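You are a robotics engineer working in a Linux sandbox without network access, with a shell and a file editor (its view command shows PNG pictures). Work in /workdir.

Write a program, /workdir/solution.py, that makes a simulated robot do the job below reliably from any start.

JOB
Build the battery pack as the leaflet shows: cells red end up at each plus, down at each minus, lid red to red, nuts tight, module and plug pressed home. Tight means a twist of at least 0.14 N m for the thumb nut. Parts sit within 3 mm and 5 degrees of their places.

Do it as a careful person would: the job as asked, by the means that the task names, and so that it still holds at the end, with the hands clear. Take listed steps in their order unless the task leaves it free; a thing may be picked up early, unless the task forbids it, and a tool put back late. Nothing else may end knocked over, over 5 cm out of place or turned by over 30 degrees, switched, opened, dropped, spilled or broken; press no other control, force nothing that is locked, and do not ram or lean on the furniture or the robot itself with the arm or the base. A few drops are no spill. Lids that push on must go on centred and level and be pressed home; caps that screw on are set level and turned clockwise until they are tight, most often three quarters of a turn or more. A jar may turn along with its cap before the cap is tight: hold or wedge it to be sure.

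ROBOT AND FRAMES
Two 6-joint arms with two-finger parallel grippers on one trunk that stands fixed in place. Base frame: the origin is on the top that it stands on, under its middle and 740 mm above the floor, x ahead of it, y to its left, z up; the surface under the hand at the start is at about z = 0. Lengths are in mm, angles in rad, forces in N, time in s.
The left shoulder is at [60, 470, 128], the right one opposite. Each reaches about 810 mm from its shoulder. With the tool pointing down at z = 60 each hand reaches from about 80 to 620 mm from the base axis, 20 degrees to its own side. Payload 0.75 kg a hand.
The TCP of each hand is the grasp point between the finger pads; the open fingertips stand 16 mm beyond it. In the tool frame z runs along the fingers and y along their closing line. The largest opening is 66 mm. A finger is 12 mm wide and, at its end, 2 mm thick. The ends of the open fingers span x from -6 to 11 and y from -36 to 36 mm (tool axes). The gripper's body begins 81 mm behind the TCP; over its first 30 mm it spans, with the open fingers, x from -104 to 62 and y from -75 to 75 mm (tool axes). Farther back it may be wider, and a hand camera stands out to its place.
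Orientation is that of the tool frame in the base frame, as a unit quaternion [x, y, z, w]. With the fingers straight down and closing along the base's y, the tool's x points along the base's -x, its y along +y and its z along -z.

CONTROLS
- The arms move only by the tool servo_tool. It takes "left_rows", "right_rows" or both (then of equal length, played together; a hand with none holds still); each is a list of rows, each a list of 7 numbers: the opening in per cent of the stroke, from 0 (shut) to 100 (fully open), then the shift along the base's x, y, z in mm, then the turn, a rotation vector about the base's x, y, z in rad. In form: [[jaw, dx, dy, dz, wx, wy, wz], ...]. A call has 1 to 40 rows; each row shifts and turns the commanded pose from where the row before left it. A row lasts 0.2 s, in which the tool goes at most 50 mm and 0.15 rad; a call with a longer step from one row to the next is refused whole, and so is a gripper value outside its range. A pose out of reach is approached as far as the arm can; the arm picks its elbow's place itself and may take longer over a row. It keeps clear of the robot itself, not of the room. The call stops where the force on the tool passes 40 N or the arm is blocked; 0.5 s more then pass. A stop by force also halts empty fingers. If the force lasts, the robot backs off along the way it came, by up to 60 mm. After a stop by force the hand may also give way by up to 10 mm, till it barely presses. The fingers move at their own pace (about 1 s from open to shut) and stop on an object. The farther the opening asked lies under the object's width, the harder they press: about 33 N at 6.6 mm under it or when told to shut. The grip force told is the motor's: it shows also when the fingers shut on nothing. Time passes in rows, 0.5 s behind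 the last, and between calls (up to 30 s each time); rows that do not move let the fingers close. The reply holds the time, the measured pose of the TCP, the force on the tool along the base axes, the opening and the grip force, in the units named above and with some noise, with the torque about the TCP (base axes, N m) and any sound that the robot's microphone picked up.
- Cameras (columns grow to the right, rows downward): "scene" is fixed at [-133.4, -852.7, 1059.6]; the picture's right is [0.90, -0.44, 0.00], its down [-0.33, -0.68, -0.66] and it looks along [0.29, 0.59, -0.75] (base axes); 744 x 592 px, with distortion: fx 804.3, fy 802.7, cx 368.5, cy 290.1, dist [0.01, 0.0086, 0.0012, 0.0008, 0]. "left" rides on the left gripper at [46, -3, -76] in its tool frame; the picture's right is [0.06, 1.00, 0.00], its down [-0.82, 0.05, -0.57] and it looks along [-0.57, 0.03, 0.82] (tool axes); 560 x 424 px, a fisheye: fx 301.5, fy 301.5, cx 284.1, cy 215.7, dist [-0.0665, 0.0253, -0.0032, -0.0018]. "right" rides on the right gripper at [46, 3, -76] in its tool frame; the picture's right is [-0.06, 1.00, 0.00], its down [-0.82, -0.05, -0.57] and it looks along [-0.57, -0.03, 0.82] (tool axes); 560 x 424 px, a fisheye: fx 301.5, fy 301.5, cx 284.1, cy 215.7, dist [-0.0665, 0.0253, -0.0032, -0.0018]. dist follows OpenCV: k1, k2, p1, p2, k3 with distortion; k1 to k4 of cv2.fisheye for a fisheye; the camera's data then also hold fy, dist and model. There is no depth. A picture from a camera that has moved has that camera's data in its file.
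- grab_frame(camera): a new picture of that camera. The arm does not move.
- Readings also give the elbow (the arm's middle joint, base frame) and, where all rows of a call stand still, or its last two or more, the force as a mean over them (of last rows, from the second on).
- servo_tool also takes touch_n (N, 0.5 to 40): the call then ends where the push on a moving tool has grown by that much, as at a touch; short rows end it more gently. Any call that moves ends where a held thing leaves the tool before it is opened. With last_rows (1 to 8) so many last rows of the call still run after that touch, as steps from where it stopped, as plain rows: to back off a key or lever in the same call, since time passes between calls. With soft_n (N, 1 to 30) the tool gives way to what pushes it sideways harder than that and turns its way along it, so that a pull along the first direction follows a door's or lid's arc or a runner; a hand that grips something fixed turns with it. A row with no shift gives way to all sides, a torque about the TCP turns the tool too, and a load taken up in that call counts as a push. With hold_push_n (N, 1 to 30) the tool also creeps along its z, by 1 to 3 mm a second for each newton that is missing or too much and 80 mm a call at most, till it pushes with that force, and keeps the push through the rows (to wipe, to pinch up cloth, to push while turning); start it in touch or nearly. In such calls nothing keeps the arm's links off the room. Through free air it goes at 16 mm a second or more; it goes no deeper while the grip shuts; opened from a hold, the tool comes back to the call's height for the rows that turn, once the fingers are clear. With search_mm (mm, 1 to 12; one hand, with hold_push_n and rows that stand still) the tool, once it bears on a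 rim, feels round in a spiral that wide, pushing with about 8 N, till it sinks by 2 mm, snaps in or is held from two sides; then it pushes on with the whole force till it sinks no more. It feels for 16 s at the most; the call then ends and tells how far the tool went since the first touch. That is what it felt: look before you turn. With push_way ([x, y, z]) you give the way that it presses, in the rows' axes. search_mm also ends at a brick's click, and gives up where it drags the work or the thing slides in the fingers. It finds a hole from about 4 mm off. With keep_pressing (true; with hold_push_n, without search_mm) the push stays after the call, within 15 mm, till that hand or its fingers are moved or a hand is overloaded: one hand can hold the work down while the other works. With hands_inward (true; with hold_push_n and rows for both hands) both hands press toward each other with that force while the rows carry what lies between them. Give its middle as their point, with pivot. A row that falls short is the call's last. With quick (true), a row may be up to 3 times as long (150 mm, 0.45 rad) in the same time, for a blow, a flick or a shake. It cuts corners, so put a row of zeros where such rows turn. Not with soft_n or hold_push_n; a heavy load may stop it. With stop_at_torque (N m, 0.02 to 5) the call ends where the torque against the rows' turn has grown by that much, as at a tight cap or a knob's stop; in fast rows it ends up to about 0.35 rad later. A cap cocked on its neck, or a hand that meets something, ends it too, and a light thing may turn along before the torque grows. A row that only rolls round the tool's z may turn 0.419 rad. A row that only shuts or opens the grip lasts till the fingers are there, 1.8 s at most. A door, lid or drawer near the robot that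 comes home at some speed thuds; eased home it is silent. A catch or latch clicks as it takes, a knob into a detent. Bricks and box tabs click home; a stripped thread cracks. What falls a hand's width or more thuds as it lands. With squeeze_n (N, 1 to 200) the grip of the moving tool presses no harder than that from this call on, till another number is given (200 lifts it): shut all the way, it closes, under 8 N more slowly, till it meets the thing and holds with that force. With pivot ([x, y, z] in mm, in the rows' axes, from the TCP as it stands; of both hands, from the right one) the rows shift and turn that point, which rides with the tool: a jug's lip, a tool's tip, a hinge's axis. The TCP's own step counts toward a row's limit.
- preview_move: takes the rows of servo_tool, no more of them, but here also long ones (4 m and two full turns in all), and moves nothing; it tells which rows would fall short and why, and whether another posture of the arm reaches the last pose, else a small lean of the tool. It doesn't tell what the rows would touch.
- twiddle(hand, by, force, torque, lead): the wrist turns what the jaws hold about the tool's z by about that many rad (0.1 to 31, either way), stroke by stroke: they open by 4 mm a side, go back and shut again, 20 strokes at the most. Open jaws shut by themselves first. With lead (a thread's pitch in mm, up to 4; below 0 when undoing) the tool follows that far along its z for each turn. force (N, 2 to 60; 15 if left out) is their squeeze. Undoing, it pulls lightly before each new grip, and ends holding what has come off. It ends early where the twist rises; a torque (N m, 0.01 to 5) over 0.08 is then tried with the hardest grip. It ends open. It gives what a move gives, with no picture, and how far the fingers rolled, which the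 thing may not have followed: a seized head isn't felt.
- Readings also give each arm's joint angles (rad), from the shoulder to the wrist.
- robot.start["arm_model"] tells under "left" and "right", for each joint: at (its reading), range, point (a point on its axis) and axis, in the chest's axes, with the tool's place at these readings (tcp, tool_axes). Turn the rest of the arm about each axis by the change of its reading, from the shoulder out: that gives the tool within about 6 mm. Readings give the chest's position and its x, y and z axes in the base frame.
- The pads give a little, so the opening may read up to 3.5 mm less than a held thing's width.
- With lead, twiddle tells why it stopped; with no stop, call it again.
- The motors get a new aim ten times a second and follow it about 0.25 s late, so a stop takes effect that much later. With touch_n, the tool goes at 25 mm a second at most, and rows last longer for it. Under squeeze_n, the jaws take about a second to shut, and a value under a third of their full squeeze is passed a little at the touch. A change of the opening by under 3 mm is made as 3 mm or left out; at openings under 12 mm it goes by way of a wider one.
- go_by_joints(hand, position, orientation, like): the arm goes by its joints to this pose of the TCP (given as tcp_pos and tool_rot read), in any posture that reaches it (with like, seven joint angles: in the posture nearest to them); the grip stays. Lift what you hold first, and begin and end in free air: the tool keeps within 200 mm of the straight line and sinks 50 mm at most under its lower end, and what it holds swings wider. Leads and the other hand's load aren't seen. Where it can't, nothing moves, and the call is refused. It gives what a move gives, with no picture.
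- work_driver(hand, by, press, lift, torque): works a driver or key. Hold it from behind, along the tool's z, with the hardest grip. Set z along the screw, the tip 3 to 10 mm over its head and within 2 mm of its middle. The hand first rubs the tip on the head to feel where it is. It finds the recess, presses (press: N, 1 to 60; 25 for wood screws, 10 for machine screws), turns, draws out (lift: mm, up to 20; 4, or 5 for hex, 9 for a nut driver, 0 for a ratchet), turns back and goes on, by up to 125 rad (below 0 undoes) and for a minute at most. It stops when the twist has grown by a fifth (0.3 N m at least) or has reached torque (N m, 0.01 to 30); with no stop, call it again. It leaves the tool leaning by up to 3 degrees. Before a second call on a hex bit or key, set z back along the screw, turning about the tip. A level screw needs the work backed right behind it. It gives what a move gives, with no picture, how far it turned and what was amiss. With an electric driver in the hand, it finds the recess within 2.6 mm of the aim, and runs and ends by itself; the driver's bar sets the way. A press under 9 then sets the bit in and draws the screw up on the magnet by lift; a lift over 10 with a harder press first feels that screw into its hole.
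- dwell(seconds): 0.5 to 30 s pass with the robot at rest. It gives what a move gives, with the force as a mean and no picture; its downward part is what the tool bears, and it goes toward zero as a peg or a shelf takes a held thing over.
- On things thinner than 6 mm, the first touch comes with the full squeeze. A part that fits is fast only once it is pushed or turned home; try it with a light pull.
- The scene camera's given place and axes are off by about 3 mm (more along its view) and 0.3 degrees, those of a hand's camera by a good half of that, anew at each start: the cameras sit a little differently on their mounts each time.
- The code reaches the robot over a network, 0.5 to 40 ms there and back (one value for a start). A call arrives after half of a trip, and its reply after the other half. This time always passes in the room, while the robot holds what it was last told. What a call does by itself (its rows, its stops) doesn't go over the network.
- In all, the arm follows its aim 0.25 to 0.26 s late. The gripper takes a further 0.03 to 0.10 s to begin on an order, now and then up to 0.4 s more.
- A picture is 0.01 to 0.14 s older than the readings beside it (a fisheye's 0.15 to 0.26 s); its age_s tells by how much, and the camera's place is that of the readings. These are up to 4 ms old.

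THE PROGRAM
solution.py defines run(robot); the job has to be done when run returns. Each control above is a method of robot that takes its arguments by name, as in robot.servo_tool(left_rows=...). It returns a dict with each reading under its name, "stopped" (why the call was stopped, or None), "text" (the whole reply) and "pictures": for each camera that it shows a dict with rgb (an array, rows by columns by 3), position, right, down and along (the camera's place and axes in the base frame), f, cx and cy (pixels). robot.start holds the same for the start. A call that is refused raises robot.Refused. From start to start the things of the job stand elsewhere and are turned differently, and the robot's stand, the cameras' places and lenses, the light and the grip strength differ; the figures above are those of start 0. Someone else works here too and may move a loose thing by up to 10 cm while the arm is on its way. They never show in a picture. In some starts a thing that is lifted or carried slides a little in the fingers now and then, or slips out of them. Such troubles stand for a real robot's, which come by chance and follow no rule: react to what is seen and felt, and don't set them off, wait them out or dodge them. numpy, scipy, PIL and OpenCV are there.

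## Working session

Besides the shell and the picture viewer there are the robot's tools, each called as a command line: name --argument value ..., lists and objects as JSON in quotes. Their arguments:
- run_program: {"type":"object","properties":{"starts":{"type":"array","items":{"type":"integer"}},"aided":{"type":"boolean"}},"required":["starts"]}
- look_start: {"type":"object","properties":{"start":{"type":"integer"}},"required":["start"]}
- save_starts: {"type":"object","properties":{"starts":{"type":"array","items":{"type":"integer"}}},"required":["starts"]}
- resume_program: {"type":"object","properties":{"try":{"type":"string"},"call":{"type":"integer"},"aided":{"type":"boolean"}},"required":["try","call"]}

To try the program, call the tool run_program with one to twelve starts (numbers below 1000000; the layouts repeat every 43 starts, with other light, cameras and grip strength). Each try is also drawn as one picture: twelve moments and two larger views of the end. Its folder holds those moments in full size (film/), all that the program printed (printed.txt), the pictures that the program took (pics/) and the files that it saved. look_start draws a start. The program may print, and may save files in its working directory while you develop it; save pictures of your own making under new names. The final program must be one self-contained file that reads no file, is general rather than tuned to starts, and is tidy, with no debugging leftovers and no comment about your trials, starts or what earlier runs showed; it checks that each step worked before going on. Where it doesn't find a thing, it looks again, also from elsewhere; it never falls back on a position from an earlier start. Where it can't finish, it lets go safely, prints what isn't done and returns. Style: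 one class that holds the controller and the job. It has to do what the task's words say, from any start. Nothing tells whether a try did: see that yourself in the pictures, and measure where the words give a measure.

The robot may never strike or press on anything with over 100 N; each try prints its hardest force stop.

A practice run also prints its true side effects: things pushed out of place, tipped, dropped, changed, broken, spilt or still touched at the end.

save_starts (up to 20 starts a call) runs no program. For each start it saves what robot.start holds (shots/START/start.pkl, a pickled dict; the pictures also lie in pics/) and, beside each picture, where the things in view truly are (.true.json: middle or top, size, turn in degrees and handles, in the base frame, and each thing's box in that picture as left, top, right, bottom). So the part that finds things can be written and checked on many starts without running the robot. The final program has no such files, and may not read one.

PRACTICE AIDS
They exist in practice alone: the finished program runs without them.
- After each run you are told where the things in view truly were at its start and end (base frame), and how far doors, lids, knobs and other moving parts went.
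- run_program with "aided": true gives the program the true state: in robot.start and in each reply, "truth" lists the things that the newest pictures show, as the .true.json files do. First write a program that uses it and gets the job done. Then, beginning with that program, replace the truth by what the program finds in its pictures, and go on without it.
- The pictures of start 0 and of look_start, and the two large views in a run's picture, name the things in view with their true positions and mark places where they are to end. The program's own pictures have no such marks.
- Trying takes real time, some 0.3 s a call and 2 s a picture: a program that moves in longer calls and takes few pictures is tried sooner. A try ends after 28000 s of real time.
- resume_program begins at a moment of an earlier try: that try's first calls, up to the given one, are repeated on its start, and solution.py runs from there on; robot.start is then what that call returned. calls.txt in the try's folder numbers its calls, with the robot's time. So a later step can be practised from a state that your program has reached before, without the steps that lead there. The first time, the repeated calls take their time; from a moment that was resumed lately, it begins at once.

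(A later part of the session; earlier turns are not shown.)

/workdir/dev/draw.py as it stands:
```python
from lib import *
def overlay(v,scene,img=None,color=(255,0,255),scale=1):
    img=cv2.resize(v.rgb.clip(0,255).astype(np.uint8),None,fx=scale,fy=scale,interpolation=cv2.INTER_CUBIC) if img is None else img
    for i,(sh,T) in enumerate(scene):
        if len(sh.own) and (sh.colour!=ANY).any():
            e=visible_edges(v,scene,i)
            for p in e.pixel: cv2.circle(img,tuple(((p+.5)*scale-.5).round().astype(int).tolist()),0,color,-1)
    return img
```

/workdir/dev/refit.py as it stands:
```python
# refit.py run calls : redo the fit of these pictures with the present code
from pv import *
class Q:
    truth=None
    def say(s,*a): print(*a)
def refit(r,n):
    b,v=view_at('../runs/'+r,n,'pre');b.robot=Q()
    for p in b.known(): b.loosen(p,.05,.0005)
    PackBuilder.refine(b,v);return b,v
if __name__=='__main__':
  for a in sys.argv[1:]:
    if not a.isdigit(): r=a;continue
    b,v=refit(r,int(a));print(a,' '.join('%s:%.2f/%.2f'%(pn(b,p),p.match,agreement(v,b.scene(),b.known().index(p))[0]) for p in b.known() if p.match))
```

```bash
cd /workdir/dev; cat src/55_motion* src/60_plan* src/65_find*
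```

```text
    # ------------------------------------------------------------ moving

    def call(self, control, **arguments):
        reply = getattr(self.robot, control)(**arguments)
        self.snaps += any(line.startswith("heard") and "snap" in line for line in reply["text"].splitlines())
        for hand in self.hands:
            axes = Rotation.from_quat(reply[hand.name + "_tool_rot"]).as_matrix()
            joints = solve_joints(pose(reply[hand.name + "_tcp_pos"] - hand.shoulder, axes))
            if length(joints - hand.joints) > 0.004 or hand.name in str(arguments):
                self.set_joints(hand, joints)
            hand.opening, hand.angles = reply[hand.name + "_grip_width"], reply[hand.name + "_joint angles"]
            hand.force, hand.torque = (np.array(reply[hand.name + name]) for name in ("_force", "_torque"))
        return reply

    @staticmethod
    def lose_command(hand):
        """After a stop, the arm's commanded pose is known only roughly."""
        hand.command, hand.in_step = hand.joints + droop(hand.joints), False
        hand.bias, hand.way = np.zeros(6), np.zeros(6)

    def get_in_step(self, hand):
        """In free air, commands the arm to where it is, so that the commanded pose is known again."""
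        self.lose_command(hand)
        tool, hand.in_step = pose(hand.shoulder) @ chain(hand.command)[-1], True
        self.call("go_by_joints", hand=hand.name, position=tool[:3, 3].tolist(), like=list(hand.angles),
                  orientation=Rotation.from_matrix(tool[:3, :3]).as_quat().tolist())

    def send(self, hand, aims, **options):
        """Commands these joint angles, one a row."""
        for first in range(0, len(aims), 40):
            batch = aims[first:first + 40]
            tools = np.array([chain(joints)[-1] for joints in (hand.command, *batch)])
            turns = Rotation.from_matrix(tools[1:, :3, :3] @ tools[:-1, :3, :3].transpose(0, 2, 1)).as_rotvec()
            rows = np.c_[np.full(len(batch), hand.jaw), np.diff(tools[:, :3, 3], axis=0), turns]
            reply = self.call("servo_tool", **{hand.name + "_rows": rows.tolist()}, **options)
            hand.command = batch[-1]
            if reply["stopped"]:
                self.lose_command(hand)
                raise Setback(f"the {hand.name} arm was stopped: {reply['stopped']}")
        return reply

    @staticmethod
    def learn_play(hand, before, way):
        """In free air a joint that has moved trails its command by all its play, any other by no more than that."""
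        slack = hand.command - hand.joints - droop(hand.joints) - hand.bias
        moved = (abs(hand.joints - before) > 0.002) & (way != 0)
        turned = moved & (way == -hand.way)
        hand.play = (hand.play + 0.1 * turned * (slack * way - hand.play)).clip(0.4 * PLAY, 2.5 * PLAY)
        hand.bias = hand.bias + slack - np.where(moved, way * hand.play, slack.clip(-hand.play, hand.play))
        hand.way = np.where(moved, way, hand.way)

    def drive(self, hand, path, speed=180.0, free=True):
        """Takes the joints along a path, leading each by its play."""
        before, points = hand.joints, np.array([hand.joints, *path])
        points = np.concatenate([points[:1], *[np.linspace(a, b, 2 + int(length(b - a) / 0.05))[1:]
                                               for a, b in zip(points, points[1:])]])
        tools = np.array([chain(joints)[-1] for joints in points])
        cost = np.maximum.reduce([length(np.diff(tools[:, :3, 3], axis=0)), 330 * abs(np.diff(points, axis=0)).max(1),
                                  330 * length(np.diff(tools[:, :3, :3], axis=0).reshape(-1, 9)) / np.sqrt(2)])
        done = np.r_[0, np.cumsum(cost + 1e-9)]
        stops = np.column_stack([np.interp(ramp(done[-1], speed) * done[-1], done, column) for column in points.T])
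        ways = np.sign(np.gradient(stops, axis=0)) * (np.ptp(stops, axis=0) > 0.001)
        aims = [stop + droop(stop) + hand.bias + hand.play * way for stop, way in zip(stops, ways)]
        self.send(hand, np.array([*aims, aims[-1]]))
        if free:
            self.learn_play(hand, before, ways[-1])

    def glide(self, hand, tool, speed=60.0, free=True):
        """Moves the tool along a straight line."""
        start = self.where(hand)
        way = untwist(inverse(start) @ tool)
        shares = np.linspace(0, 1, 2 + int(length(way[:3]) / 10))[1:]
        path = self.joints_for(hand, np.array([start @ twist(way * share) for share in shares]))
        if (path < JOINT_LOW - 0.2).any() or (abs(path) > 3.04).any():
            raise Setback(f"out of the {hand.name} arm's reach")
        self.drive(hand, path, speed, free)

    def nudge(self, hand, point, place, speed=25.0, free=True):
        """Brings a point of the tool to a place by a pure shift of the command, which is finer than its turns."""
        before, now = hand.joints, apply(self.where(hand), point)
        tool, shift = chain(hand.command)[-1], (place - now) @ self.foot(hand)[:3, :3]
        aim, *beside = solve_joints(np.array([pose(shift + step) @ tool for step in (0 * X, X, Y, Z)]))
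        centre = aim - droop(before + aim - hand.command) - hand.bias - before
        effect = np.array([apply(self.tool_at(hand, before + (aim - hand.command) / 2 + step), point)
                           for step in 1e-3 * np.r_[np.zeros((1, 6)), np.eye(6)]])
        effect, extra = 1e3 * (effect[1:] - effect[0]), np.zeros(3)
        slack = hand.command - before - droop(before) - hand.bias
        high, low = (hand.play * np.where(side * slack > 0, 1, 0.7) for side in (1, -1))
        for spread in (5, 2, 0.8, 0.3, 0.1):
            tries = extra + spread * self.random.standard_normal((1500, 3))
            pull = centre + tries @ (beside - aim)
            miss = (now + (pull - pull.clip(-low, high)) @ effect - place) * [1, 1, 0.5]
            extra = tries[((miss ** 2).sum(1) + 0.002 * (tries ** 2).sum(1)).argmin()]
        aims = solve_joints(np.array([pose(share * shift + min(1, 2 * share) * extra) @ tool
                                      for share in (*ramp(length(shift), speed)[1:], 1)]))
        self.send(hand, aims)
        if free:
            self.learn_play(hand, before, np.sign(hand.joints - before))

    def set_jaw(self, hand, opening, **options):
        hand.jaw = float(np.clip(100 * opening / STROKE, 0, 100))
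        self.send(hand, np.array([hand.command] * 2), **options)

    def pushing(self, hand, joints, point, force):
        """The command with which the arm stays in this posture while a point of the tool pushes straight down."""
        lever = adjoint(pose(-apply(self.where(hand), point))) @ self.motion(hand)[:, hand.slot][:, :6]
        lead = -force * lever[2] * COMPLIANCE
        return joints + droop(joints) + hand.bias + lead + lead.clip(-hand.play, hand.play)

    # ------------------------------------------------------------ keeping clear

    def arm_balls(self, hand, joints):
        """Balls that fill an arm's two long links, in the base frame."""
        frames = [self.foot(hand) @ frame for frame in chain(joints + hand.error[:6])]
        centres = np.concatenate([np.linspace(frames[a][:3, 3], frames[b][:3, 3], 7)[1:] for a, b in ((1, 2), (2, 4))])
        return np.c_[centres, np.repeat([55, 42], 6)][3:]

    def clearance(self, hand, centres, radii, ignore=()):
        """For each set of balls, its least gap to the parts, the fixtures and the other arm (not to the table)."""
        least = np.full(len(centres), 60.0)
        for shape, where in self.scene(ignore) + [thing for part in self.parts if part not in ignore for thing in part.ghost]:
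            local = apply(inverse(where), centres)
            near = length(np.maximum(abs(local - shape.middle) - (shape.high - shape.middle), 0)) - radii < least[:, None]
            gap = np.full(near.shape, np.inf)
            gap[near] = gaps(shape, local[near])
            least = np.minimum(least, (gap - radii).min(1))
        if hand:
            other = self.hands[hand is self.hands[0]]
            for ball in [*self.arm_balls(other, other.joints), np.r_[apply(self.where(other), (0, 0, -90)), 125]]:
                least = np.minimum(least, (length(centres - ball[:3]) - radii).min(1) - ball[3])
        return least

    def carried_balls(self, hand):
        balls = hand_balls(hand.opening)
        if hand.held:
            load = part_balls(hand.held.shape)
            balls = np.r_[balls, np.c_[apply(hand.held.local, load[:, :3]), load[:, 3]]]
        return balls

    def room(self, hand, tools):
        """The gap that hand and load have at each of these poses; none at all if the pose is out of reach."""
        joints, balls = self.joints_for(hand, tools), self.carried_balls(hand)
        gap = self.clearance(None, np.array([apply(tool, balls[:, :3]) for tool in tools]), balls[:, 3], [hand.held])
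        return np.where(((joints > JOINT_LOW) & (joints < JOINT_HIGH)).all(1), gap, -np.inf)

    def passable(self, hand, path, gain=0.1):
        """Whether the arm keeps its distance along a path: from what it has at the ends, it must gain so much a mm."""
        points = np.array([hand.joints, *path])
        if ((points[1:-1] < JOINT_LOW) | (points[1:-1] > JOINT_HIGH)).any():
            return False
        points = np.concatenate([np.linspace(a, b, 3 + int(length(b - a) / 0.05)) for a, b in zip(points, points[1:])])
        balls, tools = self.carried_balls(hand), np.array([self.tool_at(hand, joints) for joints in points])
        links = np.array([self.arm_balls(hand, joints) for joints in points])
        centres = np.concatenate([[apply(tool, balls[:, :3]) for tool in tools], links[..., :3]], 1)
        radii = np.r_[balls[:, 3], links[0, :, 3]]
        gap = np.minimum(self.clearance(hand, centres, radii, [hand.held]), (centres[..., 2] - radii).min(1))
        done = np.r_[0, np.cumsum(length(np.diff(centres[:, :len(balls)], axis=0)).max(1))]
        needed = np.minimum(np.minimum(gap[0] + gain * done, gap[-1] + gain * (done[-1] - done)) - 2, 22)
        return (gap >= needed).all()

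    def lifted(self, hand, joints, height, draw_in=0.0):
        """The posture with the same turn of the tool in which hand and load are at least so high, within reach."""
        tool, balls = self.tool_at(hand, joints), self.carried_balls(hand)
        tool = raised(tool, max(0.0, height - (apply(tool, balls[:, :3])[:, 2] - balls[:, 3]).min()))
        wrist = apply(tool, -HAND * Z) - hand.shoulder
        out = length(wrist[:2])
        tool[:2, 3] -= wrist[:2] * (1 - min(max(out - draw_in, 230), np.sqrt(585 ** 2 - wrist[2] ** 2)) / out)
        return self.joints_for(hand, tool).clip(JOINT_LOW, JOINT_HIGH)

    def route(self, hand, goal):
        """A clear path to a posture; a long one leads high over the table, where something may have been moved to."""
        start = hand.joints
        if length(self.tool_at(hand, goal)[:2, 3] - self.where(hand)[:2, 3]) < 60 and self.passable(hand, [goal]):
            return [goal]
        for gain in (0.1, 0.04):
            for height, draw_in in ((120, 0), (150, 0), (130, 60), (190, 30), (190, 120)):
                path = [self.lifted(hand, start, height, draw_in), self.lifted(hand, goal, height, draw_in), goal]
                if self.passable(hand, path, gain):
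                    return path
        for _ in range(60):
            ends = [self.lifted(hand, joints, *self.random.uniform((90, 0), (220, 150))) for joints in (start, goal)]
            middle = (ends[0] + ends[1]) / 2 + self.random.normal(0, [0.4, 0.3, 0.3, 0.3, 0.3, 0.8])
            path = [ends[0], self.lifted(hand, middle.clip(JOINT_LOW, JOINT_HIGH), 130), ends[1], goal]
            if self.passable(hand, path, 0.03):
                return path
        raise NoWay(f"no clear way for the {hand.name} arm")

    def park(self, hand):
        if length(hand.joints - PARKED) > 0.1:
            self.drive(hand, self.route(hand, PARKED))

    def travel(self, hand, tool):
        self.park(self.hands[hand is self.hands[0]])
        self.drive(hand, self.route(hand, self.joints_for(hand, tool)))

    # ------------------------------------------------------------ choosing grasps

    def grasp_costs(self, part, places, grasps):
        """For each hand, grasp and place of a part, how awkward it is to hold it there, and the best of its equals."""
        equals = EQUALS[part.kind]
        tools = np.array(places)[None, :, None] @ equals @ np.array([grasp.tool for grasp in grasps])[:, None, None]
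        level = (abs(tools[..., 2, 1]) < 0.13) & (tools[..., 2, 2] < -0.45)
        costs = np.full((2, *level.shape), np.inf)
        for hand, cost in zip(self.hands, costs):
            if not level.any():
                break
            joints = np.stack([self.joints_for(hand, raised(tools[level], height)) for height in (0, 35)])
            room = np.minimum(joints - JOINT_LOW, JOINT_HIGH - joints).min(0)
            strain = (0.3 * (1 - room / 0.25).clip(0) ** 2).sum(1) + 0.02 * abs(joints[0, :, 5])
            cost[level] = np.where(room.min(1) > 0, strain + 0.3 * (1 + tools[level][:, 2, 2]), np.inf)
            for grasp, some, tool in zip(grasps, cost, tools):
                within, balls = np.isfinite(some), hand_balls(grasp.opening)
                balls[-len(BODY_BALLS):, 3] += 6
                centres = balls[:, :3] @ tool[within][:, :3, :3].transpose(0, 2, 1) + tool[within][:, None, :3, 3]
                gap, above = np.zeros(len(centres)), (centres[..., 2] - balls[:, 3]).min(1) > 0.5
                gap[above] = self.clearance(None, centres[above], balls[:, 3], [part])
                some[within] += np.where(gap > 0.5, grasp.cost + 1 / gap.clip(0.5), np.inf)
        return costs.min(-1), costs.argmin(-1)

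    def resting_seats(self, part):
        """Free places on the table where a part can wait for another grasp or the other hand."""
        count = 1 if part.kind == "nut" else 12
        places = np.array([pose((x, y, 0)) @ spin(Z, 2 * np.pi * (i + self.random.random()) / count) @ rest
                           for x in range(100, 420, 25) for y in range(-300, 301, 25) for i in range(count)
                           for rest in RESTS[part.kind]])
        balls = part_balls(part.shape)
        centres = balls[:, :3] @ places[:, :3, :3].transpose(0, 2, 1) + places[:, None, :3, 3]
        gap = self.clearance(None, centres, balls[:, 3], [part])
        order = np.argsort(-np.minimum(gap, 30) + abs(places[:, 1, 3]) / 25 + 10 * self.random.random(len(gap)))
        return [make_seat(None, places[i], 0, 30) for i in order[:200] if gap[i] > 12]

    def plan(self, part, goal, relays=True):
        """The first leg of the easiest way to a seat: hand, grasp, the part's equals at both ends, and where it ends."""
        grasps, equals, seats, held = GRASPS[part.kind], EQUALS[part.kind], [goal], part.parent in self.hands
        if held:
            grasps = [*grasps, Record(**{**vars(part.parent.leg.grasp), "tool": inverse(part.local)})]
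        for relayed in (False, True)[:1 + relays]:
            seats += self.resting_seats(part) if relayed else []
            places = [self.where(part), *[self.where(seat.parent) @ seat.local for seat in seats]]
            costs, best = self.grasp_costs(part, places, grasps)
            costs[..., 1] += [grasp.unsteady for grasp in grasps]
            costs[..., 0] += [[max(0, part.tried.count((hand, grasp)) - 1) for grasp in grasps] for hand in self.hands]
            if held:
                costs[..., 0] = np.inf
                costs[self.hands.index(part.parent), -1, 0] = 0
            remaining = np.r_[0, np.full(len(seats) - 1, np.inf)]
            for _ in range(3):
                onward = (costs[..., 1:] + remaining).min(-1, keepdims=True)
                remaining[1:] = (costs[..., 2:] + onward).min((0, 1)) + 1.5
            total = costs[..., :1] + costs[..., 1:] + remaining
            if total.min() < 2.5:
                break
        hand, grasp, seat = np.unravel_index(total.argmin(), total.shape)
        first, last = equals[best[hand, grasp, [0, seat + 1]]]
        return Record(part=part, hand=self.hands[hand], grasp=grasps[grasp], first=first, last=last, seat=seats[seat],
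                      cost=total.min())


    # ------------------------------------------------------------ finding the parts

    def lose(self, part):
        """Forgets where a part is; what is built on the cradle stays with it."""
        if part is self.stand:
            for cell in self.known("cell"):
                if cell.parent is part:
                    self.lose(cell)
        if part.parent not in self.hands:
            part.ghost = [(other.shape, self.where(other)) for other in self.known() if part in self.lineage(other)]
        part.hint, part.local, part.parent, part.seat = self.where(part)[:3, 3], None, None, None

    def spot(self, view, part):
        """Seeks a part that stands on the table by its colours, and corrects the filter with the sighting."""
        load = [other for other in self.parts if part in self.lineage(other)[:-1]]
        riders = [(other.shape, reduce(np.matmul, [link.local for link in self.lineage(other)[1:]])) for other in load]
        if part is self.stand and not load:
            riders = [(SHAPES["cell"], cell_in_stand(hole, False)) for hole in STAND_HOLES]
        maps, found = colour_maps(view, self.scene([part, *load])), []
        for rest in RESTS[part.kind]:
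            score, place = detect(view, maps, [(part.shape, rest), *riders], self.random)
            found.append((score, on_table(place) @ rest))
        score, seen = max(found, key=lambda pair: pair[0])
        if score < (0.68 if riders else 0.8):
            part.hint = seen[:3, 3] if score > 0.6 else part.hint
            return False
        if part.local is None:
            self.assign(part, None, seen, (50, 0.5, 0.05, 0.001))
            part.rough = True
        where = self.where(part)
        ray = where[:3, 3] - view.camera[:3, 3]
        across, blur = np.linalg.svd([ray])[2][1:], 0.7 + 1.5 * length(ray) / view.lens.f[0]
        slope = block_diag(across @ where[:3, :3], where[2, :3]) @ self.link(view.hand, part)
        miss = np.r_[across @ (seen - where)[:3, 3], np.arctan(np.tan(untwist(seen @ inverse(where))[5]))]
        spread = slope @ self.covariance @ slope.T + np.diag([blur, blur, 1.5 * blur / part.shape.radius]) ** 2
        if miss @ np.linalg.solve(spread, miss) > 30:
            return False
        gain = np.linalg.solve(spread, slope @ self.covariance).T
        self.correct(gain @ miss)
        self.covariance = self.covariance - gain @ spread @ gain.T
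        view.camera = self.where(view.hand) @ view.hand.mount
        return True

    def discover(self, view):
        """Seeks in a picture the parts whose places aren't known."""
        absent = []
        for part in self.parts:
            if part.kind == "cell" and part.local is None and self.stand.local is not None and "cell" not in absent:
                self.count_cells(view)
            if part.local is None and part.kind not in absent and not self.spot(view, part):
                absent.append(part.kind)
        self.refine(view)

    def count_cells(self, view):
        filled = [cell.local[:2, 3] for cell in self.known("cell") if cell.parent is self.stand]
        holes = [hole for hole in STAND_HOLES if all(length(place - hole) > 10 for place in filled)]
        missing, stand = [part for part in self.parts if part.kind == "cell" and part.local is None], self.where(self.stand)
        for cell, local in zip(missing, read_stand(view, self.scene(), stand, holes, self.random)):
            self.assign(cell, self.stand, stand @ local, (0.4, 0, 0.2, 0.01))

    def overview(self):
        for hand in self.hands:
            self.park(hand)
        return self.picture(self.scene_camera)

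    def view_of(self, points, hands=None):
        """A picture from a hand that is brought where it sees these points best."""
        tools = np.array([pose(points.mean(0)) @ spin(Z, yaw) @ spin(Y, np.pi + lean) @ pose(-distance * Z)
                          for yaw in np.arange(16) * np.pi / 8 for lean in (0, 0.35, -0.35, 0.7) for distance in (150, 200)])
        options = []
        for hand in hands or self.hands:
            shown = usable(hand.sight, project(hand.sight.lens, np.array([apply(inverse(tool @ hand.mount), points)
                                                                          for tool in tools])))
            costs = (length(self.joints_for(hand, tools) - hand.joints) / 3 + 8 * (1 + tools[:, 2, 2]) - 6 * shown.mean(1)
                     + 5 * bool(hand.held) + self.random.random(len(tools)) / 2)
            good = self.room(hand, tools) > 35
            options += [(cost, hand, tool) for cost, tool in zip(costs[good], tools[good])]
        for _, hand, tool in sorted(options, key=lambda option: option[0])[:6]:
            try:
                if not hand.held and hand.jaw < 100:
                    self.set_jaw(hand, STROKE)
                self.travel(hand, tool)
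                return self.picture(hand)
            except NoWay:
                continue
        return None

    def outline(self, part):
        return apply(self.where(part), corners_of(part.shape))

    def find_missing(self):
        """Looks from ever more places, first where most of the table is still unexplained, till all parts are found."""
        grid = np.moveaxis(np.mgrid[-60:580:15, -540:541:15, 5:6], 0, -1)[:, :, 0]
        unseen = np.zeros(grid.shape[:2])

        def near(point, reach):
            return np.exp(-(length(grid - point * (X + Y)) / reach) ** 2)

        for attempt in range(24):
            missing = [part for part in self.parts if part.local is None]
            if not missing:
                return
            if attempt % 12 == 0:
                unseen = (near(250 * X, 450) + 0.2) * (gaps_to(self.fixtures, grid) > 5)
                view = self.overview()
            else:
                worth = unseen * (1 + sum(30 * near(part.hint, 90) for part in missing if part.hint is not None))
                target = grid.reshape(-1, 3)[cv2.GaussianBlur(worth, (0, 0), 2).argmax()]
                unseen *= 1 - 0.9 * near(target, 90)
                view = self.view_of(target + 60 * np.array([X, -X, Y, -Y, 0 * X]))
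                if view is None:
                    continue
                self.refine(view)
            self.discover(view)
            bare = cv2.erode(colour_maps(view, self.scene())[TABLE] * view.free, np.ones((5, 5)))
            unseen *= 1 - 0.95 * bare[pixels_of(view, grid)] * (length(grid - view.camera[:3, 3]) < 2.3 * view.lens.f[0])
        raise Impasse("can't find the " + ", ".join(part.kind for part in self.parts if part.local is None))

    def take_stock(self):
        """Clears the view, finds the leaflet and the parts, and calibrates each arm on the large part nearest to it."""
        for hand in self.hands:
            self.get_in_step(hand)
            self.drive(hand, [np.r_[hand.joints[0], PARKED[1:5], hand.joints[5]], PARKED])
        overview = without_arms(self.overview(), make_view(self.robot.start["pictures"]["scene"]))
        self.find_leaflet(overview)
        self.discover(overview)
        for hand in self.hands:
            large = [part for part in self.known() if part.shape.radius > 60]
            for part in sorted(large, key=lambda part: length(self.where(part)[:3, 3] - hand.shoulder - 200 * X)):
                view = self.view_of(self.outline(part), [hand])
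                if view and self.spot(view, part):
                    self.refine(view)
                    self.discover(view)
                    part.rough = False
                    break
        self.find_leaflet(overview)

    def find_leaflet(self, overview):
        overview.camera = self.where(self.scene_camera)
        score, place = detect_leaflet(overview, colour_maps(overview, TRUNK), self.random)
        if score > 0.6:
            self.fixtures = [*TRUNK, (LEAFLET, on_table(place) @ LEAFLET_LEAN)]

    def inspect(self, part):
        """Finds a part anew, in a near picture that shows all of it."""
        view = self.view_of(self.outline(part))
        if view:
            self.lose(part)
            self.refine(view)
            self.discover(view)
        part.rough = False

    def confirm(self, view, part):
        """Makes sure that a part and what bears it are where they are thought to be."""
        for link in self.lineage(part):
            if self.seen(view, link) is False:
                self.lose(link)
                self.discover(view)
                raise Setback(f"the {link.kind} is not where it was")
```

```bash
cd /workdir/dev; cat src/70_skills* hooks.py build.sh y1.py
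```

```text
    # ------------------------------------------------------------ taking and putting

    def holds(self, hand, width):
        return -4.5 < hand.opening - width < 2

    def watch(self, hand):
        """Looks at the held part, which may have slid in the fingers."""
        part, view = hand.held, self.picture(hand)
        if not self.holds(hand, hand.leg.grasp.width):
            raise Setback(f"the {part.kind} has slipped out of the fingers")
        before = self.snapshot()
        for slide in (0.15, 1.5, 5, 12):
            self.restore(before)
            spread = adjoint(inverse(part.local)) @ np.diag([1, 0.05, 1, 0.002, 0.025, 0.002]) * slide
            spread[5] *= part.kind not in ("cell", "nut")
            self.covariance[part.slot, part.slot] += spread @ spread.T
            self.refine(view)
            if self.seen(view, part) and part.match > hand.match * (0.85 if slide < 1 else 0.7 if slide < 10 else 0):
                hand.match = part.match
                return view
        self.restore(before)
        raise Setback(f"the {part.kind} sits askew in the fingers")

    def centre(self, hand, point, place, within):
        """Nudges a point of the tool till it is this near to a place, measured along the table."""
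        for _ in range(4):
            miss = apply(self.where(hand), point) - place
            if length(miss[:2]) < within and abs(miss[2]) < 1.5:
                break
            self.nudge(hand, point, place)

    def grip(self, hand, part, grasp, equal):
        """Comes down on a part with open fingers, looking on the way, and shuts them."""
        def tool(height=0.0):
            return raised(self.where(part) @ equal @ grasp.tool, height)

        self.set_jaw(hand, grasp.opening)
        heights = (55, 45, 35)
        self.travel(hand, tool(heights[np.argmax(self.room(hand, np.array([*map(tool, heights)])) > 0)]))
        self.confirm(self.look(hand), part)
        self.glide(hand, tool(25))
        self.confirm(self.look(hand), part)
        self.glide(hand, tool(8))
        self.nudge(hand, 10 * Z, apply(tool(), 10 * Z))
        self.centre(hand, 10 * Z, apply(tool(), 10 * Z), 1.5)
        self.set_jaw(hand, 0)
        if not self.holds(hand, grasp.width):
            self.set_jaw(hand, grasp.opening)
            self.lose(part)
            raise Setback(f"the fingers missed the {part.kind}")

    def take(self, leg):
        hand, part = leg.hand, leg.part
        hand.leg = leg
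        part.tried.append((hand, leg.grasp))
        self.grip(hand, part, leg.grasp, leg.first)
        lift, local = 75 if part.parent else 40, inverse(self.where(hand)) @ self.where(part) @ leg.first
        local[1, 3] -= apply(local, apply(leg.grasp.tool, 0 * Z))[1]
        self.assign(part, hand, self.where(hand) @ local, (0.7, 0.02, 0.7, 0.02))
        hand.held, hand.match = part, 0.5
        self.glide(hand, raised(self.where(hand), lift))
        self.watch(hand)

    def target(self, leg, height=0.0, aside=0 * X):
        return pose(aside + height * Z) @ self.where(leg.seat.parent) @ leg.seat.local @ leg.last

    def misfit(self, leg):
        """How far the part's corners are from where they belong: along the table, and in height."""
        corners = corners_of(leg.part.shape)
        miss = apply(self.where(leg.part), corners) - apply(self.target(leg), corners)
        return length(miss[:, :2].mean(0)), abs(miss[:, 2]).max()

    def look_at_seat(self, leg):
        for bearer in self.lineage(leg.seat.parent)[:1]:
            self.loosen(bearer, 0.5, 0.005)
        self.confirm(self.watch(leg.hand), leg.seat.parent)

    def put(self, leg):
        """Lines the held part up over its seat and lowers it; where it catches, it is tried again a little aside."""
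        hand, part, seat = leg.hand, leg.part, leg.seat
        hand.leg, fit = leg, seat.parent and dict(nut=self.thread, module=self.press, plug=self.press).get(part.kind)
        sides = (30, -30) if seat.parent and part.shape.radius > 60 else (0,)
        hovers = np.array([self.target(leg, seat.hover) @ pose(side * Y) @ inverse(part.local) for side in sides])
        self.travel(hand, hovers[self.room(hand, hovers).argmax()])
        self.look_at_seat(leg)
        tip = -CELL_HALF * self.target(leg)[2, :3] * (part.kind == "cell" and bool(seat.parent))
        for ahead, across in np.multiply(ASIDE, 0.2 if fit else 1):
            self.glide(hand, self.target(leg, seat.entry + 9) @ inverse(part.local))
            self.look_at_seat(leg)
            way = unit(np.cross(self.where(hand)[:3, 1], Z))
            aside = ahead * way + across * np.cross(Z, way)
            if seat.parent:
                self.glide(hand, self.target(leg, seat.entry + 5, aside) @ inverse(part.local), 20)
                self.centre(hand, apply(part.local, tip), apply(self.target(leg, seat.entry + 3, aside), tip), 0.8)
            if fit(leg, aside) if fit else self.lower(leg, tip, aside):
                return
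        raise Setback(f"the {part.kind} doesn't go into its place")

    def lower(self, leg, tip, aside):
        """Lowers the held part's tip in stages, each with a second, harder push if need be; tells if it has arrived."""
        hand, point = leg.hand, apply(leg.part.local, tip)
        for height in np.linspace(leg.seat.entry + 3, -2, 2 + int(leg.seat.entry / 8))[1:]:
            place, aside = apply(self.target(leg, height, aside), tip), 0 * X
            for _ in range(2):
                self.nudge(hand, point, place, free=False)
                if (apply(self.where(hand), point) - place)[2] < 3 - min(height, 0):
                    break
            else:
                return False
        self.look_at_seat(leg)
        return self.misfit(leg)[1] < 3.5

    def push(self, hand, point, force):
        self.send(hand, np.linspace(hand.command, self.pushing(hand, hand.joints, point, force), 4)[[1, 2, 3, 3, 3]])

    def touch_down(self, leg, aside):
        """Brings the held part onto its seat's rim in short steps, in which the joints' play can't lead it astray."""
        hand, point = leg.hand, leg.part.local[:3, 3]
        self.centre(hand, point, self.target(leg, leg.seat.entry + 1, aside)[:3, 3], 0.6)
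        self.nudge(hand, point, self.target(leg, leg.seat.entry - 1.5, aside)[:3, 3], free=False)
        self.push(hand, point, 7)
        self.look_at_seat(leg)

    def thread(self, leg, aside):
        """Sets the held nut on its stud; tells if the thread has caught it, which draws it onto the stud's axis.

        A picture tells little of depth, so the nut is taken to be where its line of sight meets the stud's height.
        """
        self.touch_down(leg, aside)
        nut, eye = self.where(leg.part), self.where(leg.hand) @ leg.hand.mount
        miss, sight = (nut - self.target(leg))[:3, 3], (nut - eye)[:3, 3]
        return length(miss - sight * miss[2] / sight[2]) < 1 and abs(miss[2]) < 3 and length(nut[:2, 2]) < 0.05

    def press(self, leg, aside):
        """Sets the held part into its socket's mouth and pushes ever harder till it snaps; tells if it is home."""
        hand, point, snaps = leg.hand, leg.part.local[:3, 3], self.snaps
        self.touch_down(leg, aside)
        if self.snaps == snaps and self.misfit(leg)[0] > 1.4:
            return False
        for force in (15, 20, 25, 30, 36, 42):
            if self.snaps == snaps and hand.force[2] < 28:
                self.push(hand, point, force)
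        self.push(hand, point, 15)
        self.push(hand, point, 0)
        if self.snaps == snaps:
            self.look_at_seat(leg)
        return self.snaps > snaps or self.misfit(leg)[1] < 1.5

    def let_go(self, leg):
        hand, part, seat = leg.hand, leg.part, leg.seat
        where = self.where(seat.parent) @ seat.local
        if seat.parent is None:
            now = self.where(part) @ inverse(leg.last)
            where = pose((*now[:2, 3], where[2, 3]), turn(untwist(now @ inverse(where))[5] * Z) @ where[:3, :3])
        self.assign(part, seat.parent, where, (0.8, 0.01, 1.5, 0.02) if seat.parent else (2, 0.05, 0.05, 0.001), seat)
        hand.held, part.tried, seat.turned = None, [], 0.0
        self.set_jaw(hand, leg.grasp.opening)

    def release(self, leg):
        """Eases the arm, opens the fingers, draws back and sees whether the part stays in its seat."""
        hand = leg.hand
        self.nudge(hand, 10 * Z, apply(self.where(hand), 10 * Z), free=False)
        self.let_go(leg)
        self.glide(hand, raised(self.where(hand), 40))
        self.confirm(self.look(hand), leg.part)

    # ------------------------------------------------------------ tightening

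    def over_nut(self, hand, nut, roll, height=0.0):
        """The posture in which a hand turns a nut, with its last joint at this angle."""
        return np.r_[self.joints_for(hand, raised(self.where(nut) @ TURNING_GRASP.tool, height))[:5], roll]

    def roll_range(self, hand, nut):
        """The longest stretch of the last joint over which the hand keeps clear while it turns a nut."""
        rolls, balls = np.arange(-2.6, 2.61, 0.2), hand_balls(TURNING_GRASP.opening)
        body = balls[balls[:, 2] < -20]
        centres = np.array([apply(self.tool_at(hand, self.over_nut(hand, nut, roll)), body[:, :3]) for roll in rolls])
        gap = self.clearance(None, centres, body[:, 3], [nut])
        clear = np.r_[False, gap >= min(12, np.percentile(gap, 70)), False]
        starts, ends = np.flatnonzero(np.diff(clear)).reshape(-1, 2).T
        longest = (ends - starts).argmax()
        return rolls[starts[longest]], rolls[ends[longest] - 1]

    def roll(self, hand, joints, angle, pace, push):
        """Turns the last joint on from this posture while pushing down; gives the twist that the wrist then bears."""
        aim, count = self.pushing(hand, np.r_[joints[:5], hand.joints[5]], 0 * Z, push), int(np.ceil(angle / pace))
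        aim[5] = hand.command[5]
        self.send(hand, aim + np.outer(np.arange(count + 3).clip(0, count) * angle / count, np.eye(6)[5]))
        return -hand.torque @ self.where(hand)[:3, 2]

    def regrip(self, hand, nut, roll):
        """Opens the fingers, turns the hand back, centres it on the nut and shuts the fingers again."""
        self.set_jaw(hand, TURNING_GRASP.opening)
        self.drive(hand, [self.over_nut(hand, nut, roll)], 400)
        self.loosen(self.cradle, 1, 0.01)
        self.loosen(nut, 0.05, 0, 0.5)
        self.confirm(self.look(hand), nut)
        self.centre(hand, 10 * Z, apply(self.where(nut) @ TURNING_GRASP.tool, 10 * Z), 1.0)
        self.set_jaw(hand, 0)
        if not self.holds(hand, TURNING_GRASP.width):
            raise Setback("the fingers missed the nut")

    def pull(self, hand, seat, high, idle):
        """Turns on in short steps till the twist is ample or the fingers slip; gives the greatest twist beyond idle."""
        posture, width, twists = hand.joints, hand.opening, np.zeros(1)
        while hand.joints[5] < high and hand.opening > width - 1.2 and max(twists) < AMPLE and sum(twists > SNUG) < 4:
            seat.turned += 0.2
            twists = np.r_[twists, self.roll(hand, posture, 0.2, 0.1, 3) - idle]
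        return max(twists)

    def tighten(self, nut):
        """Runs a nut down in long strokes, feels for its seat in short ones, and pulls it tight with fresh grips."""
        costs = self.grasp_costs(nut, [self.where(nut)], [TURNING_GRASP])[0]
        if np.isinf(costs.min()):
            raise Setback("can't reach a nut from above")
        hand, seat, idle, pulls = self.hands[costs.argmin()], nut.seat, [0.06], np.zeros(0)
        low, high = self.roll_range(hand, nut)
        self.set_jaw(hand, TURNING_GRASP.opening)
        self.travel(hand, self.tool_at(hand, self.over_nut(hand, nut, low, 35)))
        self.confirm(self.look(hand), nut)
        self.glide(hand, self.tool_at(hand, self.over_nut(hand, nut, low)))
        while sum(pulls > TIGHT) < 2 and sum(pulls > SNUG) < 6:
            if seat.turned > 2 * RUN_DOWN or len(pulls) > 15:
                raise Impasse("a thumb nut doesn't get tight")
            self.regrip(hand, nut, self.random.uniform(low, low + 0.4))
            if seat.turned < RUN_DOWN - 0.5:
                angle = min(high - hand.joints[5], RUN_DOWN - seat.turned)
                idle.append(self.roll(hand, hand.joints, angle, 0.3, 3))
                seat.turned += angle
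            else:
                pulls = np.r_[pulls, self.pull(hand, seat, high, min(np.median(idle), 0.08))]
        self.set_jaw(hand, TURNING_GRASP.opening)
        self.glide(hand, raised(self.where(hand), 35))
        self.confirm(self.look(hand), nut)
        if max(pulls) < TIGHT:
            raise Setback("the fingers slip before the nut is tight")

    # ------------------------------------------------------------ the job

    def choose(self, step):
        """The easiest next leg for a step, among the loose parts of its kind that point the right way best."""
        loose = [part for part in self.known(step.kind) if all(part.seat is not other.seat for other in self.steps)]
        loose = [part for part in loose if part.parent in self.hands] or loose
        upright = [round(self.where(part)[2, 2] * step.seat.local[2, 2]) for part in loose]
        loose = [part for part, value in zip(loose, upright) if value == max(upright)]
        for part in (self.cradle, *[self.lineage(part)[0] for part in loose]):
            if part.rough and part.parent is None:
                self.inspect(part)
                return None
        leg = min((self.plan(part, step.seat, relays=False) for part in loose), key=lambda leg: leg.cost)
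        if leg.cost > 2.5:
            leg = min((self.plan(part, step.seat) for part in loose), key=lambda leg: leg.cost)
        if np.isinf(leg.cost):
            raise Setback(f"no way to bring the {step.kind} to its place")
        return leg

    def seated(self, step):
        return next((part for part in self.parts if part.seat is step.seat), None)

    def advance(self, step):
        if self.seated(step):
            self.tighten(self.seated(step))
            step.tight = True
        elif leg := self.choose(step):
            if not leg.hand.held:
                self.take(leg)
            self.put(leg)
            self.release(leg)

    def recover(self):
        """After a setback: a part that has reached its seat is let go, empty fingers open, and low hands rise."""
        for hand in self.hands:
            if hand.held and not self.holds(hand, hand.leg.grasp.width):
                self.lose(hand.held)
                hand.held = None
            if hand.held and hand.leg.seat.parent in self.known() and max(self.misfit(hand.leg)) < 3:
                self.let_go(hand.leg)
            if not hand.held and hand.jaw == 0:
                self.set_jaw(hand, hand.opening + 12)
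            if self.where(hand)[2, 3] < 150:
                self.glide(hand, raised(self.where(hand), 40), free=False)
            if not hand.in_step:
                self.get_in_step(hand)

    def undone(self):
        return [step for step in self.steps if step.tight is False or not self.seated(step)]

    def build(self):
        self.take_stock()
        setbacks = 0
        while self.undone() and setbacks < 25:
            try:
                self.find_missing()
                self.advance(self.undone()[0])
            except Setback as setback:
                print("Setback:", setback)
                setbacks += 1
                self.recover()
        for hand in self.hands:
            self.park(hand)


def run(robot):
    PackBuilder(robot).build()


# ================= development hooks
import pickle, time, sys, os, traceback
np.set_printoptions(precision=2, suppress=True, linewidth=200)
TRUE_KIND={'cell cradle':'cradle','teal cell':'cell','yellow cell spacer':'spacer','contact lid':'lid','thumb nut':'nut','blue protection module':'module','orange link plug':'plug','cell stand':'stand'}
class Tap:
    def __init__(s,robot): s.r=robot; s.start=robot.start; s.Refused=robot.Refused; s.n=0; s.log=[]; s.truth=robot.start.get('truth'); s.f=open('log.txt','w'); s.t0=time.time()
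    def say(s,*a):
        print(s.n,*a,file=s.f,flush=True)
    def __getattr__(s,name):
        def f(**k):
            r=getattr(s.r,name)(**k); s.n+=1; s.last=r
            if r.get('truth'): s.truth=r['truth']
            s.log.append((s.n,name,k,{a:b for a,b in r.items() if a!='pictures'}))
            if r.get('stopped') or 'heard' in r.get('text','') or name not in('servo_tool','grab_frame'):
                s.say('!',name,[l for l in r['text'].split('\n') if not l.startswith(('left','right','chest','clock','stop'))],r.get('stopped'))
            return r
        return f
def true_pose(t):
    k=TRUE_KIND[t['name']];R=turn([0,0,np.radians(t['yaw'])])@turn([np.radians(t['tilt']),0,0]);c=np.array(t['centre'],float)
    if k=='cell': c[2]=np.mean(t['foot_top_z']);return pose(c,R)
    if k=='plug': return pose(c-R[:,2]*16,R)
    return pose([c[0],c[1],t['foot_top_z'][0]],R)
def traced(name,show):
    def f(s,*a,**k):
        r=getattr(PackBuilder,name)(s,*a,**k);t=show(s,r,*a)
        if t is not None: s.say(' ',name,*t)
        return r
    return f
def pn(s,p): return '%s%d'%(p.kind[:2],s.parts.index(p))
def vs_truth(s,p):
    c=apply(s.where(p),p.shape.middle);t=[np.array(t['centre'])-c for t in s.robot.truth or [] if TRUE_KIND.get(t['name'])==p.kind]
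    return min(t,key=length).round(0) if t else None
def state(s,h): return ['F',h.force.round(0),'w',h.opening]
def nudged(s,r,h,point,place,*a): return [(apply(s.where(h),point)-place).round(1),*state(s,h)]
class Dev(PackBuilder):
    def say(s,*a): s.robot.say(*a)
    def dump(s):
        return pickle.dumps(({k:v for k,v in s.__dict__.items() if k!='robot' and not callable(v)},s.robot.n))
    def keep(s,tag):
        open(f'ck_{s.robot.n}.pkl','wb').write(s.dump());s.say('== checkpoint',tag)
    def picture(s,hand):
        v=super().picture(hand);open(f'pre_{s.robot.n}.pkl','wb').write(s.dump());return v
    def refine(s,view):
        t=time.time();c=view.camera.copy();super().refine(view);d=untwist(inverse(c)@view.camera)
        s.say('   fit',view.hand.name[0],'%.1fmm %.2fdeg'%(length(d[:3]),np.degrees(length(d[3:]))),' '.join('%s:%.2f'%(pn(s,p),p.match) for p in s.known() if p.match),'%.1fs'%(time.time()-t))
        open(f'post_{s.robot.n}.pkl','wb').write(s.dump())
    def advance(s,step):
        s.keep(step.name);super().advance(step)
    def recover(s):
        e=str(sys.exc_info()[1]);s.say('SETBACK',e);SB.append(e)
        if len(SB)>3 and len(set(SB[-4:]))==1: raise Impasse('repeated: '+e)
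        super().recover()
    spot=traced('spot',lambda s,r,v,p:[v.hand.name[0],pn(s,p),r,'%.2f'%SCORE[0],*([s.where(p)[:3,3].round(0),vs_truth(s,p)] if r else [])])
    count_cells=traced('count_cells',lambda s,r,v:[[(pn(s,c),int(round(c.local[2,2]))) for c in s.known('cell') if c.parent is s.stand]])
    seen=traced('seen',lambda s,r,v,p:[pn(s,p),'%.2f %.2f %d'%(p.match or 0,*agreement(v,s.scene(),s.known().index(p))),*([] if r else ['NOT' if r is False else 'hidden',vs_truth(s,p)])])
    choose=traced('choose',lambda s,l,st:l and [pn(s,l.part),l.hand.name,l.grasp.tool[2,2].round(2),'%.2f'%l.cost,'direct' if l.seat is st.seat else l.seat.local[:3,3]])
    nudge=traced('nudge',nudged)
    set_jaw=traced('set_jaw',lambda s,r,h,o:state(s,h) if o==0 else None)
    release=traced('release',lambda s,r,l:[pn(s,l.part),untwist(inverse(l.seat.local)@l.part.local)*[1,1,1,57,57,57]])
    roll=traced('roll',lambda s,r,h,j,a,*x:['%.2f T %.2f'%(a,r),*state(s,h),[(t['centre'][2],t['yaw']) for t in s.robot.truth or [] if 'nut' in t['name'] and t['centre'][2]>50]])
    press=traced('press',lambda s,r,l,a:[r,np.round(s.misfit(l),1),s.snaps])
    thread=traced('thread',lambda s,r,l,a:[r,'lower True' if r else '',np.round(s.misfit(l),1)])
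    pull=traced('pull',lambda s,r,*a:['%.2f'%r])
    lower=traced('lower',lambda s,r,l,*a:[r,np.round(s.misfit(l),1)])
    find_leaflet=traced('find_leaflet',lambda s,r,v:[apply(s.fixtures[-1][1],(0,0,149)).round(),np.degrees(untwist(s.fixtures[-1][1]@inverse(LEAFLET_LEAN))[5]).round(),[(t['centre'],t['yaw']) for t in s.robot.start.get('truth',[]) if 'leaf' in t['name']],s.cradle.local is not None and vs_truth(s,s.cradle)])
    def pushing(s,h,j,point,force):
        if force>7 or force==0: s.say('   push',force,apply(s.where(h),point),*state(s,h))
        return super().pushing(h,j,point,force)
SB=[];real_print=print
def print(*a,**k):
    if not a or str(a[0])!='Setback:': real_print(*a,**k)
SCORE=[0];_detect=detect
def detect(*a):
    r=_detect(*a);SCORE[0]=r[0];return r
class Loader(pickle.Unpickler):
    def find_class(s,m,n): return Record if n=='Record' else super().find_class(m,n)
def load(f): return Loader(open(f,'rb')).load()
def revive(f):
    b=Dev.__new__(Dev);d,n=load(f);b.__dict__.update(d)
    for p in b.parts: p.shape=SHAPES[p.kind];p.tried=getattr(p,'tried',[])
    for h in b.hands:
        pass
    return b,n
def run(robot):
    import __main__
    sys.modules.setdefault(Record.__module__,__main__)
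    if not hasattr(sys.modules[Record.__module__],'Record'): sys.modules[Record.__module__].Record=Record
    tap=Tap(robot)
    try:
        if RESUME:
            b,tap.n=revive(RESUME);b.robot=tap;tap.last=robot.start
            if type(robot).__name__=='Fake': robot.T={h.name:pose(h.shoulder)@chain(h.joints)[-1] for h in b.hands}
        else: b=Dev(tap)
        experiment(b)
    except Exception:
        tap.say(traceback.format_exc());print(traceback.format_exc()[-70:])
    pickle.dump(tap.log,open('calls.pkl','wb'));print(len(SB),'setbacks; real %.0f s'%(time.time()-tap.t0))
#!/bin/bash
# build.sh experiment.py [resume-file]
cd /workdir/dev
cat src/*.py > lib.py
if [ "$1" = final ]; then cp lib.py ../solution.py; exit; fi
cat hooks.py >> lib.py
( cat lib.py; echo "RESUME='$2'"; cat $1 ) > ../solution.py
python -m py_compile ../solution.py
def experiment(b):
    if RESUME: b.take_stock=lambda:None
    b.build()
```

```bash
cd /workdir/runs; ls -d 035*; tail -30 035_start0/log.txt; echo ------; tail -25 035_start8/log.txt; cat ../dev/w1.py; cat ../dev/pv.py; cat ../dev/sm.py
```

```text
035_start0
035_start10
035_start11
035_start12
035_start13
035_start14
035_start2
035_start5
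035_start6
035_start7
035_start8
035_start9
199    fit r 0.9mm 0.06deg cr0:0.62 st1:0.98 ce3:0.29 ce4:0.49 ce5:0.89 ce6:0.86 ce7:0.88 sp8:1.00 li9:0.79 nu11:0.52 mo12:0.36 pl13:0.76 0.2s
199   count_cells [('ce5', -1), ('ce6', -1)]
199   spot r ce2 False 0.67
199    fit r 0.1mm 0.02deg cr0:0.62 st1:0.98 ce3:0.29 ce4:0.49 ce5:0.89 ce6:0.86 ce7:0.88 sp8:1.00 li9:0.79 nu11:0.52 mo12:0.36 pl13:0.73 0.1s
202    fit l 0.0mm 0.00deg  0.0s
202   count_cells [('ce5', -1), ('ce6', -1)]
202   spot l ce2 False 0.32
202    fit l 0.0mm 0.00deg  0.0s
204    fit l 0.4mm 0.08deg cr0:0.53 st1:0.90 ce5:1.00 0.2s
204   count_cells [('ce5', -1), ('ce6', -1)]
204   spot l ce2 False 0.34
204    fit l 0.3mm 0.02deg cr0:0.53 st1:0.90 ce5:1.00 0.1s
207    fit r 0.7mm 0.21deg cr0:0.45 ce3:0.54 ce4:0.44 sp8:0.88 li9:0.67 pl13:0.85 0.2s
207   count_cells [('ce5', -1), ('ce6', -1)]
207   spot r ce2 False 0.35
207    fit r 0.1mm 0.03deg cr0:0.42 ce3:0.54 ce4:0.33 sp8:0.85 li9:0.69 pl13:0.85 0.3s
207 Traceback (most recent call last):
  File "solution.py", line 1883, in run
    experiment(b)
    ~~~~~~~~~~^^^
  File "solution.py", line 1890, in experiment
    b.build()
    ~~~~~~~^^
  File "solution.py", line 1776, in build
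    self.find_missing()
    ~~~~~~~~~~~~~~~~~^^
  File "solution.py", line 1440, in find_missing
    raise Impasse("can't find the " + ", ".join(part.kind for part in self.parts if part.local is None))
<run_path>.Impasse: can't find the cell

------
673   spot l li9 False 0.44
673    fit l 0.4mm 0.12deg cr0:0.59 st1:0.54 ce2:0.06 ce5:0.83 ce6:0.07 sp8:0.35 nu10:0.72 nu11:0.72 0.3s
675    fit l 0.0mm 0.00deg  0.0s
675   spot l li9 False 0.27
675    fit l 0.0mm 0.00deg  0.0s
677    fit l 0.1mm 0.08deg cr0:0.53 st1:0.95 0.1s
677   spot l li9 False 0.29
677    fit l 0.1mm 0.02deg cr0:0.53 st1:0.95 0.0s
679    fit l 0.2mm 0.06deg cr0:0.64 st1:0.94 ce2:0.22 sp8:0.57 nu10:0.62 nu11:0.61 0.2s
679   spot l li9 False 0.45
679    fit l 0.1mm 0.01deg cr0:0.64 st1:0.94 ce2:0.12 sp8:0.57 nu10:0.62 nu11:0.61 0.1s
679 Traceback (most recent call last):
  File "solution.py", line 1883, in run
    experiment(b)
    ~~~~~~~~~~^^^
  File "solution.py", line 1890, in experiment
    b.build()
    ~~~~~~~^^
  File "solution.py", line 1776, in build
    self.find_missing()
    ~~~~~~~~~~~~~~~~~^^
  File "solution.py", line 1440, in find_missing
    raise Impasse("can't find the " + ", ".join(part.kind for part in self.parts if part.local is None))
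<run_path>.Impasse: can't find the lid

from refit import *
import re
def why(b,hand,joints):
    tool=b.tool_at(hand,joints);balls=b.carried_balls(hand);links=b.arm_balls(hand,joints);C=np.r_[apply(tool,balls[:,:3]),links[:,:3]];R=np.r_[balls[:,3],links[:,3]]
    out=[]
    names=[pn(b,p) for p in b.known()]+['fix%d'%i for i in range(9)]
    for nm,(sh,w) in zip(names,b.scene()):
        g=gaps(sh,apply(inverse(w),C))-R;out.append((round(g.min()),nm,g.argmin()-len(balls)))
    other=b.hands[hand is b.hands[0]]
    g=np.min([length(C-ball[:3])-R-ball[3] for ball in [*b.arm_balls(other, other.joints), np.r_[apply(b.where(other), (0, 0, -90)), 125]]],0);out.append((round(g.min()),'arm',g.argmin()-len(balls)))
    out.append((round((C[:,2]-R).min()),'table',0))
    return sorted(out)[:3]
if __name__=='__main__':
  for r,n in [('031_start7',176),('031_start10',280)]:
    b,_=revive(f'../runs/{r}/ck_{n}.pkl');b.robot=Q();leg=b.choose(b.undone()[0]);h=leg.hand;h.opening=leg.grasp.opening
    tool=raised(b.where(leg.part)@leg.first@leg.grasp.tool,55);goal=b.joints_for(h,tool)
    print(r,h.name,'start',h.joints,why(b,h,h.joints),'\n goal',goal,tool[:3,3],why(b,h,goal),'other',b.hands[h is b.hands[0]].joints)
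    for height,d in ((120,0),(190,30),(190,120)):
        path=[h.joints,b.lifted(h,h.joints,height,d),b.lifted(h,goal,height,d),goal]
        for a,c in zip(path,path[1:]):
            print('  ',height,d,c,[why(b,h,a+(c-a)*t)[0] for t in (.25,.5,.75,1)])
# pv.py run call... : pictures of these calls with the model drawn in
from draw import *
import json,glob
def view_at(r,n,tag='post'):
    b,_=revive(f'{r}/{tag}_{n}.pkl');L=load(r+'/calls.pkl');gr=[(c[0],c[2]['camera']) for c in L if c[1]=='grab_frame'];cam=dict(gr)[n]
    fs=sorted(f for f in glob.glob(r+'/pics/*.png') if not os.path.basename(f).startswith('000'));f=fs[len(fs)-len(gr)+[g[0] for g in gr].index(n)]
    p=json.load(open(f[:-4]+'.json'));p['rgb']=cv2.imread(f)[...,::-1];h=b.scene_camera if cam=='scene' else b.hands[cam=='right']
    v=make_view(p) if cam=='scene' else make_view(p,h.mount,h.opening);v.hand=h;v.camera=b.where(h)@h.mount;return b,v
if __name__=='__main__':
    T=[]
    for a in sys.argv[1:]:
        if not a.isdigit(): r='../runs/'+a;continue
        b,v=view_at(r,int(a),'post' if os.path.exists(f'{r}/post_{a}.pkl') else 'pre');img=cv2.resize(overlay(v,b.scene()),(560,424));cv2.putText(img,r[8:]+' '+a,(3,14),0,.5,(255,255,0),1);T.append(img)
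    k=min(3,len(T)) if len(T)!=4 else 2;T+=[0*T[0]]*(-len(T)%k)
    cv2.imwrite('m1.png',np.vstack([np.hstack(T[i:i+k]) for i in range(0,len(T),k)])[...,::-1])
# sm.py run-prefix : short summary of each start's log
import glob,re,sys
for d in sorted(glob.glob(f'/workdir/runs/{sys.argv[1]}*'),key=lambda d:int(d.split('start')[1])):
    out=[];step=''
    for l in open(d+'/log.txt'):
        n=l.split(' ')[0]
        if 'checkpoint' in l: step=re.sub(r'put a cell into socket |put on the |press in the |thumb |pull | tight again','',l.split('checkpoint ')[1].strip())
        elif 'SETBACK' in l: out.append(f'[{n} {step}] '+l.split('SETBACK ')[1].strip()[:110])
        elif 'heard' in l and not re.search(r"\['heard: snap'\]",l): out.append(f'[{n} {step}] '+re.search(r"heard[^']*",l)[0])
        elif re.match(r'\S*(Error|Impasse|Refused|NoWay)',l): out.append(l.strip()[:150])
    print(d.split('/')[-1],n,step,'|',' ; '.join(out[:int(sys.argv[2]) if len(sys.argv)>2 else 8]))
```

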